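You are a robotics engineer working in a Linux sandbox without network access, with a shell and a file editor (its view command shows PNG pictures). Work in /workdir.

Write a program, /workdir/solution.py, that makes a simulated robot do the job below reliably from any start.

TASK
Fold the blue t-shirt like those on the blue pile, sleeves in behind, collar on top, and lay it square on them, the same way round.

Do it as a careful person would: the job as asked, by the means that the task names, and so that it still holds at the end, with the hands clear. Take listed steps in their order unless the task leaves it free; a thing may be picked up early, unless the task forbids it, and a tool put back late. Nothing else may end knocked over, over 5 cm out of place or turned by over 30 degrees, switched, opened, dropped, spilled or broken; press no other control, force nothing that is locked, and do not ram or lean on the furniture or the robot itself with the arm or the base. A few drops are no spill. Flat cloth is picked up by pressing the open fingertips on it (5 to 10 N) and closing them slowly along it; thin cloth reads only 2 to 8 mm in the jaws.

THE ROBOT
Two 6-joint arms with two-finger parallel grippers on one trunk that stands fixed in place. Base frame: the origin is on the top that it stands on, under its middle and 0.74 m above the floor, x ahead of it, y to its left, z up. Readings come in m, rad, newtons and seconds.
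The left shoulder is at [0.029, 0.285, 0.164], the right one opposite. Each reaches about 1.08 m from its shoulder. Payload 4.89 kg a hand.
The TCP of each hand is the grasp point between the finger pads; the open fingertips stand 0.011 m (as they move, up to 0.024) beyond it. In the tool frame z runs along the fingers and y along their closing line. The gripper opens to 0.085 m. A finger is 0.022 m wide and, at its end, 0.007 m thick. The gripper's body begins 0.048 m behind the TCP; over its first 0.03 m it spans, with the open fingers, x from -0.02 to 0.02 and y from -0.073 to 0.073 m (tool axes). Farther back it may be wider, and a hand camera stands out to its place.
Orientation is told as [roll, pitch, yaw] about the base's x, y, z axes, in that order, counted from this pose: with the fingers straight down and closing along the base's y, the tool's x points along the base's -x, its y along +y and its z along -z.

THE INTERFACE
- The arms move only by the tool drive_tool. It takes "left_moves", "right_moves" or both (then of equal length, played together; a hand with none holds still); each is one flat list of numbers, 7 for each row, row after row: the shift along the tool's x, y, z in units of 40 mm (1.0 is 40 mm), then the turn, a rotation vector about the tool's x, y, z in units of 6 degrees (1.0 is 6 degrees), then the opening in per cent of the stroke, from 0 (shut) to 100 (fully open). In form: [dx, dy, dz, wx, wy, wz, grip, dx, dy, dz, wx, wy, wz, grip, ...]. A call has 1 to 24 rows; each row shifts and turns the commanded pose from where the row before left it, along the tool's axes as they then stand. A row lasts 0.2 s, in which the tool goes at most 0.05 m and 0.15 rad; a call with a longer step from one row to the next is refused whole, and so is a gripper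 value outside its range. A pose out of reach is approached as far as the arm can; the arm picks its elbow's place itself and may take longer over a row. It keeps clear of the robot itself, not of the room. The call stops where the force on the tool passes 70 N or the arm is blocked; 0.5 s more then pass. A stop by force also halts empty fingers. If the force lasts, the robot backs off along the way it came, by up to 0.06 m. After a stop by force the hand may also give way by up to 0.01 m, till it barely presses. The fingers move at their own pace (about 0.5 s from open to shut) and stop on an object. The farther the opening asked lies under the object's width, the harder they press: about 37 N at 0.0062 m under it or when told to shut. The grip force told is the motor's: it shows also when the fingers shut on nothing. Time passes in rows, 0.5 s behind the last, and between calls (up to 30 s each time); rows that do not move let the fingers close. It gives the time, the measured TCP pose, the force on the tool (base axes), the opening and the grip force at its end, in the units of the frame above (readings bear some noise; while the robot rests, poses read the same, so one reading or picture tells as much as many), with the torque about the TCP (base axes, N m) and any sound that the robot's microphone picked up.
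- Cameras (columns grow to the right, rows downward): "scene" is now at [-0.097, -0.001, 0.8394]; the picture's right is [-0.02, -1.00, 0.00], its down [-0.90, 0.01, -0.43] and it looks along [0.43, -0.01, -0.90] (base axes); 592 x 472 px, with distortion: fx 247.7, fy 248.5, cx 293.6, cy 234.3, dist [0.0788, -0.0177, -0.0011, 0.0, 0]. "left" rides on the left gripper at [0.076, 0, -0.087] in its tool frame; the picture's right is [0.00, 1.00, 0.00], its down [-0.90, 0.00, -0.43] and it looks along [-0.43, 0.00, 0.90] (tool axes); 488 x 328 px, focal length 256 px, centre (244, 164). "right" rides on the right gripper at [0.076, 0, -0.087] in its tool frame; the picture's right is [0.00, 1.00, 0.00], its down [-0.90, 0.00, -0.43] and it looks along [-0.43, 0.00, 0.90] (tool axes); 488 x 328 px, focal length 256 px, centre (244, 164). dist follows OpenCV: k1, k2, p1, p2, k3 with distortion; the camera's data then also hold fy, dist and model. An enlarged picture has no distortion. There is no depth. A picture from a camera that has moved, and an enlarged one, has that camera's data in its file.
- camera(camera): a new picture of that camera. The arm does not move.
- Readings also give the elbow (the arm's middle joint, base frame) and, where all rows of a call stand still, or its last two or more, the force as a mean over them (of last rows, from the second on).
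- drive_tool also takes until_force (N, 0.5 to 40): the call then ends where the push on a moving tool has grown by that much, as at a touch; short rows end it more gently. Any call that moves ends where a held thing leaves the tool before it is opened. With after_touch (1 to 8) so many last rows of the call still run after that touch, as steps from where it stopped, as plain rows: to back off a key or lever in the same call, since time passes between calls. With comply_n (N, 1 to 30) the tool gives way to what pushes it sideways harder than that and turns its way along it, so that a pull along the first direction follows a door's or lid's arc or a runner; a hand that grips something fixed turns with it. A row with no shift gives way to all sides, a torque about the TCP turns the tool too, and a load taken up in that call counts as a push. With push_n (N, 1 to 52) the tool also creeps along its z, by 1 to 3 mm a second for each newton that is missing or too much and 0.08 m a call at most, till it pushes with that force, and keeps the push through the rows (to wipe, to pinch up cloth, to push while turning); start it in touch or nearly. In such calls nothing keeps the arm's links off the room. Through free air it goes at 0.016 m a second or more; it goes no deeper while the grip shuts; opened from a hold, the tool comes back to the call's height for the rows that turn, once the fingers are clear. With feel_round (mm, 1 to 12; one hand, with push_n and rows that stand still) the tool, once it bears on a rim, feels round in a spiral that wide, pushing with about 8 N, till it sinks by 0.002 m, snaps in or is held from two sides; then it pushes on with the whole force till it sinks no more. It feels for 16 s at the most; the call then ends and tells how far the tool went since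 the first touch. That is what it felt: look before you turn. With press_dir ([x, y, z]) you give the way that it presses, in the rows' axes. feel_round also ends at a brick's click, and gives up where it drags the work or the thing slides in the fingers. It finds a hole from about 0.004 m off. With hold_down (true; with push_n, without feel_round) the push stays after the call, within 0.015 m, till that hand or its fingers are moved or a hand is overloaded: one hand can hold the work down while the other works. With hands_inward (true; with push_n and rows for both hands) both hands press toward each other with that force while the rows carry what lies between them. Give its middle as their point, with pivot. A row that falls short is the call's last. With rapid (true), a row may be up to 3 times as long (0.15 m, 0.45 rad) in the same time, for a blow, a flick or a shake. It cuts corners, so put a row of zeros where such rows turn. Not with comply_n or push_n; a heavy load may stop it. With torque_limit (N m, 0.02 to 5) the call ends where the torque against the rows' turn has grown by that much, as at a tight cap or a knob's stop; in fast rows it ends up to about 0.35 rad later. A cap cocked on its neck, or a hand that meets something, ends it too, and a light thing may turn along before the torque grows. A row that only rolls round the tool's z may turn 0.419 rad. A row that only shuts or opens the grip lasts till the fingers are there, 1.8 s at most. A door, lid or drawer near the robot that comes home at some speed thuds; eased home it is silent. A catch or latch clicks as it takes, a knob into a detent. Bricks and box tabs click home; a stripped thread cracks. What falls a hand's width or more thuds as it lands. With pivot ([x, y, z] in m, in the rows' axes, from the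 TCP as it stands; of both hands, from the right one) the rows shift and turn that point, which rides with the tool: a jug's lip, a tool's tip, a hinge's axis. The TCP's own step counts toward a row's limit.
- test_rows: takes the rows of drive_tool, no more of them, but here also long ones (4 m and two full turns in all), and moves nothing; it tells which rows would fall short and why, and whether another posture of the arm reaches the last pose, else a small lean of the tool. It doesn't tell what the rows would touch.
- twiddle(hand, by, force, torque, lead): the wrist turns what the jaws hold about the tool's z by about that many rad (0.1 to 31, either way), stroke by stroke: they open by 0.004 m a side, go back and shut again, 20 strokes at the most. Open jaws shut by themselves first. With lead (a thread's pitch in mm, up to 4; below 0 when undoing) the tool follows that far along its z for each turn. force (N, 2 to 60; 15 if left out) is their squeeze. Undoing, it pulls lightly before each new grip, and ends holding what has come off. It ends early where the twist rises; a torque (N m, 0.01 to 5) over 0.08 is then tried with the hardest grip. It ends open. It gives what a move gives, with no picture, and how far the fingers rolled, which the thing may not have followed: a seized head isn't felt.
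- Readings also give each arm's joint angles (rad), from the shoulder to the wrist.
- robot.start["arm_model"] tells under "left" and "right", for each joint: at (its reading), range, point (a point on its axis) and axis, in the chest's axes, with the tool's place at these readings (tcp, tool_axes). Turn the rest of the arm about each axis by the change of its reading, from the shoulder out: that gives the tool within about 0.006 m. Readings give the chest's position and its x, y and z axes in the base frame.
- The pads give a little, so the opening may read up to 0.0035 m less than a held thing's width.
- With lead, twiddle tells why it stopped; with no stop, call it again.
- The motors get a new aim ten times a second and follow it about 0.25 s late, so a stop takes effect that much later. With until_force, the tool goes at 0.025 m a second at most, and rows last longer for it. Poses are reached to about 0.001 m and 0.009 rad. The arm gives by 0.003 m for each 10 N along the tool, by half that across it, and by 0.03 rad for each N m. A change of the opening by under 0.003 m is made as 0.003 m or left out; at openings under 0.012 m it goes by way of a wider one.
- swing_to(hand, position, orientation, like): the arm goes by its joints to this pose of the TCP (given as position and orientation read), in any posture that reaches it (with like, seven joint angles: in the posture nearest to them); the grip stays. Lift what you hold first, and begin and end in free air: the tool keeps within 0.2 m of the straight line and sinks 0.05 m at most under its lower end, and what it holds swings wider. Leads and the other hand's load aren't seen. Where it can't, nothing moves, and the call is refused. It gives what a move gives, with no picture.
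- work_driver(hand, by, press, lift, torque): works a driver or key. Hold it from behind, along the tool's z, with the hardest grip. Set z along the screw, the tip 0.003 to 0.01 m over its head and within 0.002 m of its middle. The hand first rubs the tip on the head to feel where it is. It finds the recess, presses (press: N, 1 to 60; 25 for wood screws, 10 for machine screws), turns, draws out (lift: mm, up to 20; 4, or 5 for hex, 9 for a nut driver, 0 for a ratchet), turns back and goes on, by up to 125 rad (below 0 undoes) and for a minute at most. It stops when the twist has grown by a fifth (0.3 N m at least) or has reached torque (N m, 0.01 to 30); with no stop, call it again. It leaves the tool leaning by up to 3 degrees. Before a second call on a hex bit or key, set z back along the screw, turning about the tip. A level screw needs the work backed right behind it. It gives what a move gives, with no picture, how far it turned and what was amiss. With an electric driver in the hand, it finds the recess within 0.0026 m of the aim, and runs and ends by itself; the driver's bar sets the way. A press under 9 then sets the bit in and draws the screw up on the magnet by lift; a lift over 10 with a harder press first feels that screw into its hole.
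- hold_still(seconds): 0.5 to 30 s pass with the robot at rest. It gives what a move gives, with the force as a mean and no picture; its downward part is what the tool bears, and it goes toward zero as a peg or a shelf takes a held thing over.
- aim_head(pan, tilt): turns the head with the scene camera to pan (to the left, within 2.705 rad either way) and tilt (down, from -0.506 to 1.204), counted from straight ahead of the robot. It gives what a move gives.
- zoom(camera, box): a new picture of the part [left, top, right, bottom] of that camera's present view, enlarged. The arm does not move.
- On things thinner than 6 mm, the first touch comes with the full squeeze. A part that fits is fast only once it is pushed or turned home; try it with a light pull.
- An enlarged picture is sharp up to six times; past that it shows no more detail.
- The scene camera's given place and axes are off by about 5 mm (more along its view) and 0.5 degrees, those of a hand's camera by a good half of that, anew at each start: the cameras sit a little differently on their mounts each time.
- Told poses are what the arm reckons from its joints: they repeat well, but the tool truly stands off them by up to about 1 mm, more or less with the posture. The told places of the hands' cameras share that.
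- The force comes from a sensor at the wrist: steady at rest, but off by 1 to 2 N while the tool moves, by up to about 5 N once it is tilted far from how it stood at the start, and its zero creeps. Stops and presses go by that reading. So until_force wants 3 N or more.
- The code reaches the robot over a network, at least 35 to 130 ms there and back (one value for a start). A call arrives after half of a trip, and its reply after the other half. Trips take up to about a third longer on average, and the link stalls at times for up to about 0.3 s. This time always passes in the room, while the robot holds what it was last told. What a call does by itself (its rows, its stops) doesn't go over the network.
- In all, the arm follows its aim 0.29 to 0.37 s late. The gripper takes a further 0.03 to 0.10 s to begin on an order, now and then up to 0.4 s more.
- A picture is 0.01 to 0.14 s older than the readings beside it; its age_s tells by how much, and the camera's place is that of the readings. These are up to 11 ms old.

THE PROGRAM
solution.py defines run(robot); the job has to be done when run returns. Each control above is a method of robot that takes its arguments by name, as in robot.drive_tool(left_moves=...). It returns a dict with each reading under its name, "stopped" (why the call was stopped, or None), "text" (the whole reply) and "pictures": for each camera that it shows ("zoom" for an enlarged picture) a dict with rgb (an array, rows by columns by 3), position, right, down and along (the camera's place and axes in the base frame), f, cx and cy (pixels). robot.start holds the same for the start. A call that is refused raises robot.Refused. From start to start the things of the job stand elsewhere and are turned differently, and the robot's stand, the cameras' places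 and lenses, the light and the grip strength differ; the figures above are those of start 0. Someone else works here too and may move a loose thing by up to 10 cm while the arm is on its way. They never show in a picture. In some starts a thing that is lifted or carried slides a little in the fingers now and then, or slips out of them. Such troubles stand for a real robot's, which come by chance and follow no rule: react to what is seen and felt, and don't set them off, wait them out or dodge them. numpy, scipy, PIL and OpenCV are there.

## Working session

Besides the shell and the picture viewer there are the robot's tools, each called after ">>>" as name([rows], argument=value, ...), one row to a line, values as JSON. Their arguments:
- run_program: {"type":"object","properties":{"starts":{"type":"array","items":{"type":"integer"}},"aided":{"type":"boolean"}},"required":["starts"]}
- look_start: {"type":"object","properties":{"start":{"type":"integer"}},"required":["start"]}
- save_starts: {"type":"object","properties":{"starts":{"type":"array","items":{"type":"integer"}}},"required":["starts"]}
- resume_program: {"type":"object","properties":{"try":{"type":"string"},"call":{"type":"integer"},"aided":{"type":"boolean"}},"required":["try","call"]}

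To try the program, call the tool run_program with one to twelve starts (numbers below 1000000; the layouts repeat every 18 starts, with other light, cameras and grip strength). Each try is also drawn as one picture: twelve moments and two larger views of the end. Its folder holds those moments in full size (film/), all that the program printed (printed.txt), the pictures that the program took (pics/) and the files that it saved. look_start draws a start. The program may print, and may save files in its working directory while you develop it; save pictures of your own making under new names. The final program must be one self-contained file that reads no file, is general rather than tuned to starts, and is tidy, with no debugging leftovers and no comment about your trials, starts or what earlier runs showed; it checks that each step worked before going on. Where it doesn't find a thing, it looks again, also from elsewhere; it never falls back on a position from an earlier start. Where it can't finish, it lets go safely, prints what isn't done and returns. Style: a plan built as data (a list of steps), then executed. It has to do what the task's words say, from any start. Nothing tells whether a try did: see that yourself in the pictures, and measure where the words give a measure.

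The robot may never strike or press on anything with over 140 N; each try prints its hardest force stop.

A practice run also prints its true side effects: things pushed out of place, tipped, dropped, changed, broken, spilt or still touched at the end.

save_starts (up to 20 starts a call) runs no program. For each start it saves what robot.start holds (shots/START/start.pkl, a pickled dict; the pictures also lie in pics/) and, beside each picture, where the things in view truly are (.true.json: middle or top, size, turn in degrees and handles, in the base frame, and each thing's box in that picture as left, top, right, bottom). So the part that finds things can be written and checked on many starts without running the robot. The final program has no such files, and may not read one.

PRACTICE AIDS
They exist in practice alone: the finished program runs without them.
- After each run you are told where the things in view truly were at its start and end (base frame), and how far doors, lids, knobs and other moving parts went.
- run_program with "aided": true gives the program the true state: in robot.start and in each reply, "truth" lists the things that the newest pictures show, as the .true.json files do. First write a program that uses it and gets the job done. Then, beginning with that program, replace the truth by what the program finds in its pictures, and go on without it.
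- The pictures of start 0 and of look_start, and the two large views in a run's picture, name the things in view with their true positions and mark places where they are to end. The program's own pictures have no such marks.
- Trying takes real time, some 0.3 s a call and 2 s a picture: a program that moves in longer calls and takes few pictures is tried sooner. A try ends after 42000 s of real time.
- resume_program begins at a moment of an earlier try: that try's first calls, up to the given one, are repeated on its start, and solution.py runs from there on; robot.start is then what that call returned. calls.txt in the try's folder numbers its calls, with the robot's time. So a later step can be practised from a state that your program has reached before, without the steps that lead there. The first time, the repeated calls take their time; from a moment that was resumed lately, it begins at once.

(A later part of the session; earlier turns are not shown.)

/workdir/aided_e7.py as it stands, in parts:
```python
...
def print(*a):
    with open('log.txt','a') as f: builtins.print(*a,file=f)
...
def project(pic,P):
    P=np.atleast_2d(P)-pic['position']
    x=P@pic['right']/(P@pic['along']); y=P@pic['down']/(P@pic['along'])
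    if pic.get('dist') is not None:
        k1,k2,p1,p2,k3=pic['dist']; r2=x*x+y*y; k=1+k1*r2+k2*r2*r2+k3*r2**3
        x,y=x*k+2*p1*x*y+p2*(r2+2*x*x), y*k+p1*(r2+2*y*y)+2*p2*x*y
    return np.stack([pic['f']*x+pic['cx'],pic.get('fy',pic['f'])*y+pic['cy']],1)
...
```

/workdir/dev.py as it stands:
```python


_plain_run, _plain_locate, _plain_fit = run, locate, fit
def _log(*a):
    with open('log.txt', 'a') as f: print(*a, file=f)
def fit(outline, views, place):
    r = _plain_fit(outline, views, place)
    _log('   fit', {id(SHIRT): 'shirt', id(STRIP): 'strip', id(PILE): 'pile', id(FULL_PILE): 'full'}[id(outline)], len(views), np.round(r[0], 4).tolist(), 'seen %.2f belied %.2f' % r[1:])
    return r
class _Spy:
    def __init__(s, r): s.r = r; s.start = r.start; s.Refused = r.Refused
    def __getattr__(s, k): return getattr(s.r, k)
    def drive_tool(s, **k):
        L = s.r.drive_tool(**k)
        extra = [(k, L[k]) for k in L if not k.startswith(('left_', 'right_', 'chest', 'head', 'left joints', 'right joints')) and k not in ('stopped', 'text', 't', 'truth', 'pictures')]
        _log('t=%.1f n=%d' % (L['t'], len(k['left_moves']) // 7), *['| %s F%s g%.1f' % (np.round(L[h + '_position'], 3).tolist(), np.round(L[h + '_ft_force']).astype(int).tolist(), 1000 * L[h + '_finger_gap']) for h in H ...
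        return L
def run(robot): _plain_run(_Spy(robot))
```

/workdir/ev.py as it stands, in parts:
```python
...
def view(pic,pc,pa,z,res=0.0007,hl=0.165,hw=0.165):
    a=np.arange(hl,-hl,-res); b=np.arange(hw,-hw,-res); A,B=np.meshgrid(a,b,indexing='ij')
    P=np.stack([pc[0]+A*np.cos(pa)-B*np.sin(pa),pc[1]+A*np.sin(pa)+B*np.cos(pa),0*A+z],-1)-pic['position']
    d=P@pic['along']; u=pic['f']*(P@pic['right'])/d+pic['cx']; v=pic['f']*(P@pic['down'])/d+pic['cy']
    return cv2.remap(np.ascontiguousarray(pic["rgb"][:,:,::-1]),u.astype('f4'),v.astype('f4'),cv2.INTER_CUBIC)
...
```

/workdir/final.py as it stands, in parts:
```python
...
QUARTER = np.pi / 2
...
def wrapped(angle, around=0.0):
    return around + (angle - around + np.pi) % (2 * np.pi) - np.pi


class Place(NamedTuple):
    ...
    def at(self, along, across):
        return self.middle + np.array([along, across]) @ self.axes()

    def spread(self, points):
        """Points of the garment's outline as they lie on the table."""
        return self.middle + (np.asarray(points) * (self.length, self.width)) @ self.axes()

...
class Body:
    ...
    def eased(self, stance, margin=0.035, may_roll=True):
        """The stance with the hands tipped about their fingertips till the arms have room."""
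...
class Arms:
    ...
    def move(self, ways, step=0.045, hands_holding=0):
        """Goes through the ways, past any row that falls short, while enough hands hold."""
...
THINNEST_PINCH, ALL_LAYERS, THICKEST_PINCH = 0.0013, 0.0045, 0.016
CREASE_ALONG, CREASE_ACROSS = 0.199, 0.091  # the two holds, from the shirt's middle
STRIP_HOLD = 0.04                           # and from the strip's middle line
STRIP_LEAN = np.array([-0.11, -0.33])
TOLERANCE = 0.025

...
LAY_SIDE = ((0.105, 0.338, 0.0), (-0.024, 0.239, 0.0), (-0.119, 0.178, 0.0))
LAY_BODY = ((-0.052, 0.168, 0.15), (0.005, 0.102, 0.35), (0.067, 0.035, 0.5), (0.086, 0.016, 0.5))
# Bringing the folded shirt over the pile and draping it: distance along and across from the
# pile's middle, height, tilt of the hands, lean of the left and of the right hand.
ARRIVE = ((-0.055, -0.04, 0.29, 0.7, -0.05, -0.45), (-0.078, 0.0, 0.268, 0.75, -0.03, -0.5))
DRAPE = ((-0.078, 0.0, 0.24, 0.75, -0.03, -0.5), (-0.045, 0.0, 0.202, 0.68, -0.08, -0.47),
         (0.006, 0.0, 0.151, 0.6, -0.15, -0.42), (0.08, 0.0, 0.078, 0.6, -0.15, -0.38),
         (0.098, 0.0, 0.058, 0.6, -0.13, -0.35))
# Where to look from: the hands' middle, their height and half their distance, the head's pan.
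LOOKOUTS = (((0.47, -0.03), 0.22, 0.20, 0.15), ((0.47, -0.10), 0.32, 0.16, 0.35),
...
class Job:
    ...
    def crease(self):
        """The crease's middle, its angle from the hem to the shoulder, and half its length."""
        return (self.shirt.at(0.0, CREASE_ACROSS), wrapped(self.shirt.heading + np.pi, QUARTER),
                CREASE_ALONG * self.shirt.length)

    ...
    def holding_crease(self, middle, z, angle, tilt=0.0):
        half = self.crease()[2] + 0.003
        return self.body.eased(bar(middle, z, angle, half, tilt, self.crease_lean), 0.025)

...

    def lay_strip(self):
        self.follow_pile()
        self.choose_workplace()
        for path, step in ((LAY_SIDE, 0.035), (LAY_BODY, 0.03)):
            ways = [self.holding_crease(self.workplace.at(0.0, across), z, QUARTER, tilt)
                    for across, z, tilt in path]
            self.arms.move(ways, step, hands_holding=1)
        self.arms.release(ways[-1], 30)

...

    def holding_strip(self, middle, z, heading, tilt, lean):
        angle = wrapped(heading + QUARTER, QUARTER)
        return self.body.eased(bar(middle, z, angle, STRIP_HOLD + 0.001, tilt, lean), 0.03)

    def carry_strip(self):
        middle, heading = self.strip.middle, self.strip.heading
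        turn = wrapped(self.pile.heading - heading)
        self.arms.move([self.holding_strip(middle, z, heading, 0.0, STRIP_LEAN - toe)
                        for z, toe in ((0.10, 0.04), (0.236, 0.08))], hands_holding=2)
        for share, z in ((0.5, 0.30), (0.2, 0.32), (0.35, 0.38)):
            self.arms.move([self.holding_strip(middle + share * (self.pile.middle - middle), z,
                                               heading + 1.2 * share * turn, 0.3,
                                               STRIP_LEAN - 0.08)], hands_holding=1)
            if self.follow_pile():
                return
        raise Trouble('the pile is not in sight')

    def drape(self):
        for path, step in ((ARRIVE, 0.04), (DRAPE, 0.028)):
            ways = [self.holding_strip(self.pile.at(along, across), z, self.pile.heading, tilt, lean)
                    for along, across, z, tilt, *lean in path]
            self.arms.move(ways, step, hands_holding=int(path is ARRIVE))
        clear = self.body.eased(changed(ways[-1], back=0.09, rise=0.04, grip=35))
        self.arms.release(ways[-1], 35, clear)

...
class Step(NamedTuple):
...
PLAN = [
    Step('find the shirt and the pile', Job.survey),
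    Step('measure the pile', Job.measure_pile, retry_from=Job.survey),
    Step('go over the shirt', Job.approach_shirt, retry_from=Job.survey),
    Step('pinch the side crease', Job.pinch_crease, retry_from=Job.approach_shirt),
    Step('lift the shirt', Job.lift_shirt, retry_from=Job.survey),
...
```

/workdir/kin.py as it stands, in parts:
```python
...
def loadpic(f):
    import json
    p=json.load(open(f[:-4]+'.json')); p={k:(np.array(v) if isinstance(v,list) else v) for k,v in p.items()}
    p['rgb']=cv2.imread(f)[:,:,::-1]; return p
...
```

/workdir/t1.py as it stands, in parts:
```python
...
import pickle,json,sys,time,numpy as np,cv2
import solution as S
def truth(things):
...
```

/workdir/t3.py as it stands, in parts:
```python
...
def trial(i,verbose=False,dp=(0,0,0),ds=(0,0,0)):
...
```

View /workdir/my/m.png

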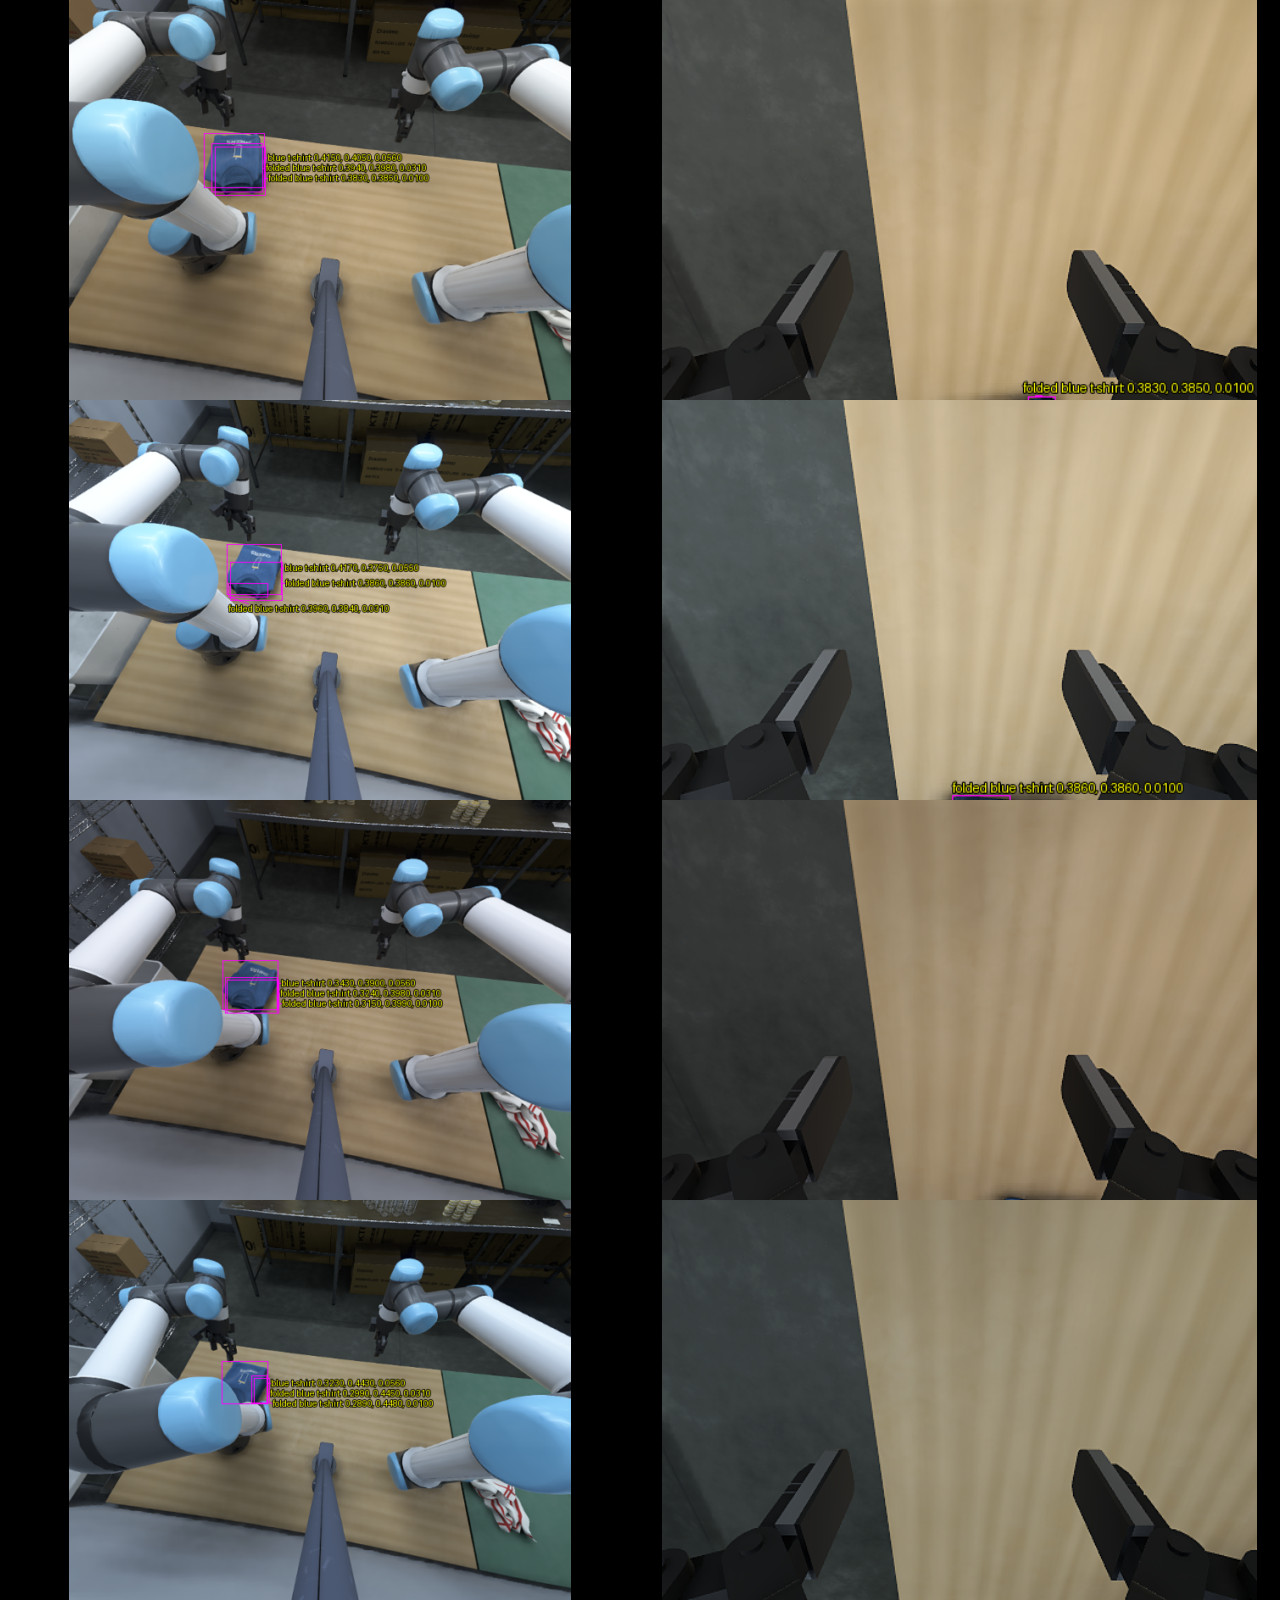

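```bash
cd /workdir && cat > sv.py <<'E'
import sys,glob
from kin import *
from ev import view
run=sys.argv[1]; ims=[]
for i in map(int,sys.argv[2:]):
    L=sorted(glob.glob(f'runs/{run}_start{i}/pics/*_left.png')); Sx=sorted(glob.glob(f'runs/{run}_start{i}/pics/*_scene.png'))
    a=view(loadpic(L[3]),(0.45,-0.02),-np.pi/2,0.008,res=0.001,hl=0.26,hw=0.125)
    a=np.ascontiguousarray(a); cv2.putText(a,str(i),(4,20),0,0.6,(0,255,255))
    for u in(-89,89): a[::3,125+u]=(0,255,255)
    p=loadpic(Sx[-1]); u,v=project(p,np.array([[0.39,0.2,0.2]]))[0].astype(int); b=cv2.resize(np.ascontiguousarray(p['rgb'][v-50:v+50,u-50:u+50,::-1]),(250,250),interpolation=cv2.INTER_CUBIC)
    ims.append(np.vstack([a[:520,:250],b]))
cv2.imwrite('my/m.png',np.vstack([np.hstack(ims[:6]),np.hstack(ims[6:])]))
E
python sv.py 011 1024 1013 1010 1022 1023 1025 1011 1018 1020 1016 1009 1021
```

```text
(no output)
```

View /workdir/my/m.png

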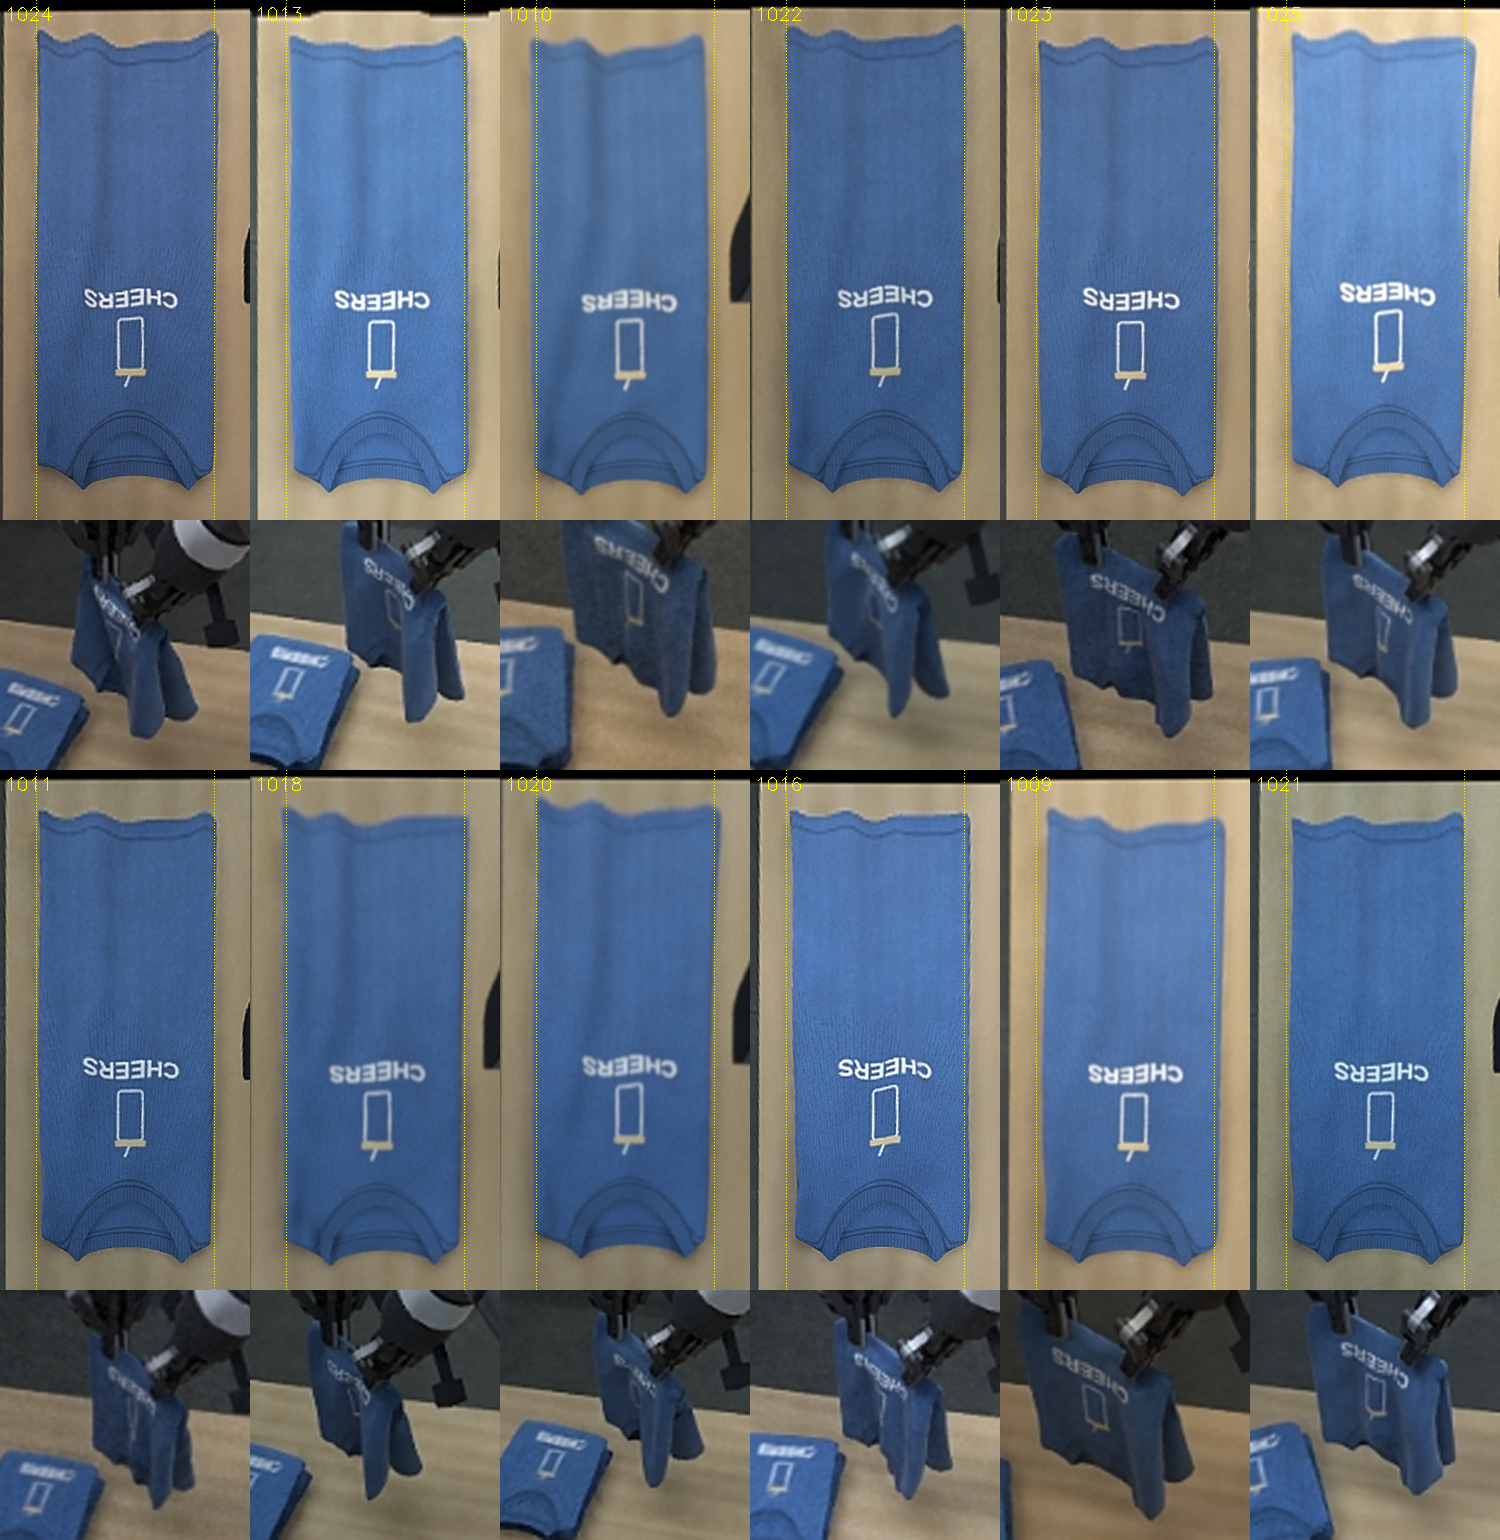

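```bash
cd /workdir && cp final.py final_011.py && python - <<'E'
s=open('final.py').read()
def rep(a,b,n=1):
    global s
    assert s.count(a)==n,(a,s.count(a)); s=s.replace(a,b)
rep('''CREASE_ALONG, CREASE_ACROSS = 0.199, 0.091  # the two holds, from the shirt's middle
STRIP_HOLD = 0.04                           # and from the strip's middle line
STRIP_LEAN = np.array([-0.11, -0.33])
''','''# The holds on the side crease, along and across from the shirt's middle. The strip is made
# narrower at the shoulders, where the sleeves' weight widens it while it hangs.
CREASE = np.array([(-0.199, 0.088), (0.199, 0.094)])
# The holds on the strip: their distance from its middle line, the lean that keeps the wrists
# apart, and the further lean that keeps the hanging sleeves in.
STRIP_HOLD, STRIP_LEAN, TOE_IN = 0.04, np.array([-0.11, -0.33]), 0.08
''')
rep('''        return (self.shirt.at(0.0, CREASE_ACROSS), wrapped(self.shirt.heading + np.pi, QUARTER),
                CREASE_ALONG * self.shirt.length)''','''        shoulder, hem = self.shirt._replace(width=1.0).spread(CREASE)
        dx, dy = shoulder - hem
        return (shoulder + hem) / 2, wrapped(np.arctan2(dy, dx), QUARTER), np.hypot(dx, dy) / 2''')
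rep('''        for path, step in ((LAY_SIDE, 0.035), (LAY_BODY, 0.03)):
            ways = [self.holding_crease(self.workplace.at(0.0, across), z, QUARTER, tilt)
                    for across, z, tilt in path]
            self.arms.move(ways, step, hands_holding=1)
''','''        for path, step in ((LAY_SIDE, 0.035), (LAY_BODY, 0.03)):
            ways = [self.laying(*way) for way in path]
            self.arms.move(ways, step, hands_holding=1)
''')
rep('''    def lay_strip(self):''','''    def laying(self, across, z, tilt):
        """A stance on the way down, each hand's path sized to the strip's width at its end."""
        middle = self.workplace.at(0.0, across)
        stance = self.holding_crease(middle, z, QUARTER, tilt)
        taper = CREASE[:, 1] / CREASE[:, 1].mean() - 1
        stance[:, :3] += np.outer(taper, (*(middle - self.workplace.middle), z))
        return stance

    def lay_strip(self):''')
a=s.index("# Bringing the folded shirt"); b=s.index("# Where to look from")
s=s[:a]+'''# Bringing the folded shirt over the pile and draping it: distance along and across from the
# pile's middle, height, tilt of the hands, share of their toe-in, sway of both to the right.
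ARRIVE = ((-0.06, -0.04, 0.29, 0.7, 1.0, 0.09), (-0.087, 0.0, 0.268, 0.75, 1.0, 0.12))
DRAPE = ((-0.087, 0.0, 0.24, 0.75, 1.0, 0.12), (-0.054, 0.0, 0.202, 0.68, 1.0, 0.08),
         (-0.003, 0.0, 0.151, 0.6, 1.0, 0.03), (0.071, 0.0, 0.078, 0.6, 0.5, 0.0),
         (0.089, 0.0, 0.058, 0.6, 0.2, 0.0))
'''+s[b:]
rep('''    def holding_strip(self, middle, z, heading, tilt, lean):
        angle = wrapped(heading + QUARTER, QUARTER)
''','''    def holding_strip(self, middle, z, heading, tilt=0.0, toe=1.0, sway=0.0):
        angle = wrapped(heading + QUARTER, QUARTER)
        lean = STRIP_LEAN - toe * TOE_IN + (sway, -sway)
''')
rep('''        self.arms.move([self.holding_strip(middle, z, heading, 0.0, STRIP_LEAN - toe)
                        for z, toe in ((0.10, 0.04), (0.236, 0.08))], hands_holding=2)''','''        self.arms.move([self.holding_strip(middle, 0.10, heading, toe=0.5),
                        self.holding_strip(middle, 0.236, heading)], hands_holding=2)''')
rep('''heading + 1.2 * share * turn, 0.3,
                                               STRIP_LEAN - 0.08)], hands_holding=1)''','''heading + 1.2 * share * turn, 0.3)],
                           hands_holding=1)''')
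rep('''self.pile.heading, tilt, lean)
                    for along, across, z, tilt, *lean in path]''','''self.pile.heading, *hands)
                    for along, across, z, *hands in path]''')
open('final.py','w').write(s)
E
sed -i 's/^import solution as S/import final as S/' t1.py t2.py t3.py
cat > meas.py <<'E'


_STARTS={0.5336:0,0.5131:1,0.5485:2,0.5379:3,0.538:4,0.5132:5,0.5134:6,0.6301:7,0.6506:8,0.6764:9,0.5073:10,0.6342:11,0.5812:12,0.5298:13,0.5056:14,0.5384:16,0.5841:17}
def _layout(robot):
    p=robot.start['left_position']
    return 15 if p[0]==0.5379 and p[2]>0.3 else _STARTS.get(p[0],-1)
def _hold(t,toe):
    global STRIP_HOLD,STRIP_LEAN,TOE_IN
    STRIP_HOLD,TOE_IN=t,toe; STRIP_LEAN=np.array([0,-0.25])-2.5*(0.07-t)*np.array([1.5,1])
def _measure(job):
    p=job.pile
    st=np.array([[*p.at(0.03,0),0.45,p.heading,0,0.445,100],[*p.at(0,-0.29),0.10,p.heading+QUARTER,0,-0.7,100]])
    job.arms.move([job.body.eased(st,0.02)])
    r=job.robot.zoom(camera='left',box=[124,64,364,264]); job.robot.camera(camera='right')
    for t in r.get('truth',[]):
        if t['name']=='blue t-shirt': _log('top_z',t['top_z'],'neck',t['neck'],'centre',t['centre'])
PLAN.append(Step('measure',_measure))
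_spy_run=run
def run(robot):
    _log('variant',_variant(_layout(robot))); _spy_run(robot)
E
cat > v1.py <<'E'
def _variant(v):
    p=((0.04,0.08),(0.032,0.08),(0.026,0.0),(0.04,0.2))[v%4]; _hold(*p); return p
E
cat > t4.py <<'E'
import t3,numpy as np
S=t3.S
for t,toe in((0.04,0.08),(0.032,0.08),(0.026,0.0),(0.04,0.2)):
    S.STRIP_HOLD,S.TOE_IN=t,toe; S.STRIP_LEAN=np.array([0,-0.25])-2.5*(0.07-t)*np.array([1.5,1]); print(t,toe)
    for i in (1,3,10,16,17): t3.trial(i)
E
python t4.py | cut -c1-4,32-; cat final.py dev.py meas.py v1.py > solution.py; python -c "import solution"
```

```text
0.04
  1 | 27Lwa| 38Rwa|160Rwa| 31Lar| 31Lar| 41Lar| 30Rre|cloth  11| 72Rre 46s cpu0.5
  3 | 52Lma| 38Rwa|160Rwa| 31Lar| 31Lar| 41Lar| 59Lar|cloth  -1| 87Lwa 46s cpu0.3
 10 | 33Lma| 38Rwa|160Rwa| 31Lar| 31Lar| 41Lar| 47Rar|cloth   0| 79Lwa 46s cpu0.2
 16 | 42Lma| 38Rwa|160Rwa| 31Lar| 31Lar| 41Lar| 60Lar|cloth  24|104Lwa 45s cpu0.3
 17 | 44Lma| 38Rwa|160Rwa| 31Lar| 31Lar| 41Lar| 27Rre|cloth  53| 81Rre 46s cpu0.3
0.03
  1 | 27Lwa| 38Rwa|160Rwa| 29Lar| 29Lar| 37Lar| 30Rre|cloth  11| 73Rre 46s cpu0.5
  3 | 52Lma| 38Rwa|160Rwa| 29Lar| 29Lar| 39Lar| 44Lar|cloth  -1| 87Lwa 46s cpu0.3
 10 | 33Lma| 38Rwa|160Rwa| 29Lar| 29Lar| 39Lar| 44Lar|cloth   0| 79Lwa 46s cpu0.3
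 16 | 42Lma| 38Rwa|160Rwa| 29Lar| 29Lar| 39Lar| 45Lar|cloth  24|104Lwa 45s cpu0.3
 17 | 44Lma| 38Rwa|160Rwa| 29Lar| 29Lar| 38Lar| 28Rre|cloth  53| 80Rre 46s cpu0.3
0.02
  1 | 27Lwa| 38Rwa|160Rwa| 28Lar| 28Lar| 25Lar| 30Lar|cloth  19| 69Rre 47s cpu0.6
  3 | 52Lma| 38Rwa|160Rwa| 28Lar| 28Lar| 28Lar| 31Lar|cloth   7| 87Lwa 46s cpu0.3
 10 | 33Lma| 38Rwa|160Rwa| 28Lar| 28Lar| 29Lar| 32Lar|cloth   6| 79Lwa 46s cpu0.3
 16 | 42Lma| 38Rwa|160Rwa| 28Lar| 28Lar| 29Lar| 32Lar|cloth  31|104Lwa 45s cpu0.3
 17 | 44Lma| 38Rwa|160Rwa| 28Lar| 28Lar| 26Lar| 25Rre|cloth  62| 77Rre 46s cpu0.4
0.04
  1 | 27Lwa| 38Rwa|160Rwa| 31Lar| 31Lar| 52Lar| 27Rre|cloth  -2| 68Rre 46s cpu0.4
  3 | 52Lma| 38Rwa|160Rwa| 31Lar| 31Lar| 54Lar| 52Lar|cloth -15| 87Lwa 46s cpu0.3
 10 | 33Lma| 38Rwa|160Rwa| 31Lar| 31Lar| 54Lar| 31Rar|cloth  -6| 79Lwa 46s cpu0.3
 16 | 42Lma| 38Rwa|160Rwa| 31Lar| 31Lar| 54Lar| 62Lar|cloth  13|104Lwa 45s cpu0.2
 17 | 44Lma| 38Rwa|160Rwa| 31Lar| 31Lar| 53Lar| 23Rre|cloth  40| 67Rre 46s cpu0.3
```

```bash
cd /workdir && ls && cat v1.py && cat meas.py && wc -l final.py solution.py
```

```text
P
aided_e7.py
an11.py
an6.py
chk.py
col.py
dev.py
e1.py
e2.py
e3.py
e4.py
e5.py
e6.py
e7.py
ev.py
final.py
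final_011.py
final_a.py
head.py
k2.py
k3.py
k4.py
k5.py
kin.py
lib0.py
lib1.py
meas.py
mk.sh
mont.py
my
pics
pl.py
r1.py
r2.py
r3.py
r4.py
runs
shots
solution.py
start0
sv.py
t1.py
t2.py
t3.py
t4.py
tv.py
v1.py
def _variant(v):
    p=((0.04,0.08),(0.032,0.08),(0.026,0.0),(0.04,0.2))[v%4]; _hold(*p); return p


_STARTS={0.5336:0,0.5131:1,0.5485:2,0.5379:3,0.538:4,0.5132:5,0.5134:6,0.6301:7,0.6506:8,0.6764:9,0.5073:10,0.6342:11,0.5812:12,0.5298:13,0.5056:14,0.5384:16,0.5841:17}
def _layout(robot):
    p=robot.start['left_position']
    return 15 if p[0]==0.5379 and p[2]>0.3 else _STARTS.get(p[0],-1)
def _hold(t,toe):
    global STRIP_HOLD,STRIP_LEAN,TOE_IN
    STRIP_HOLD,TOE_IN=t,toe; STRIP_LEAN=np.array([0,-0.25])-2.5*(0.07-t)*np.array([1.5,1])
def _measure(job):
    p=job.pile
    st=np.array([[*p.at(0.03,0),0.45,p.heading,0,0.445,100],[*p.at(0,-0.29),0.10,p.heading+QUARTER,0,-0.7,100]])
    job.arms.move([job.body.eased(st,0.02)])
    r=job.robot.zoom(camera='left',box=[124,64,364,264]); job.robot.camera(camera='right')
    for t in r.get('truth',[]):
        if t['name']=='blue t-shirt': _log('top_z',t['top_z'],'neck',t['neck'],'centre',t['centre'])
PLAN.append(Step('measure',_measure))
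_spy_run=run
def run(robot):
    _log('variant',_variant(_layout(robot))); _spy_run(robot)
  782 final.py
  822 solution.py
 1604 total
```

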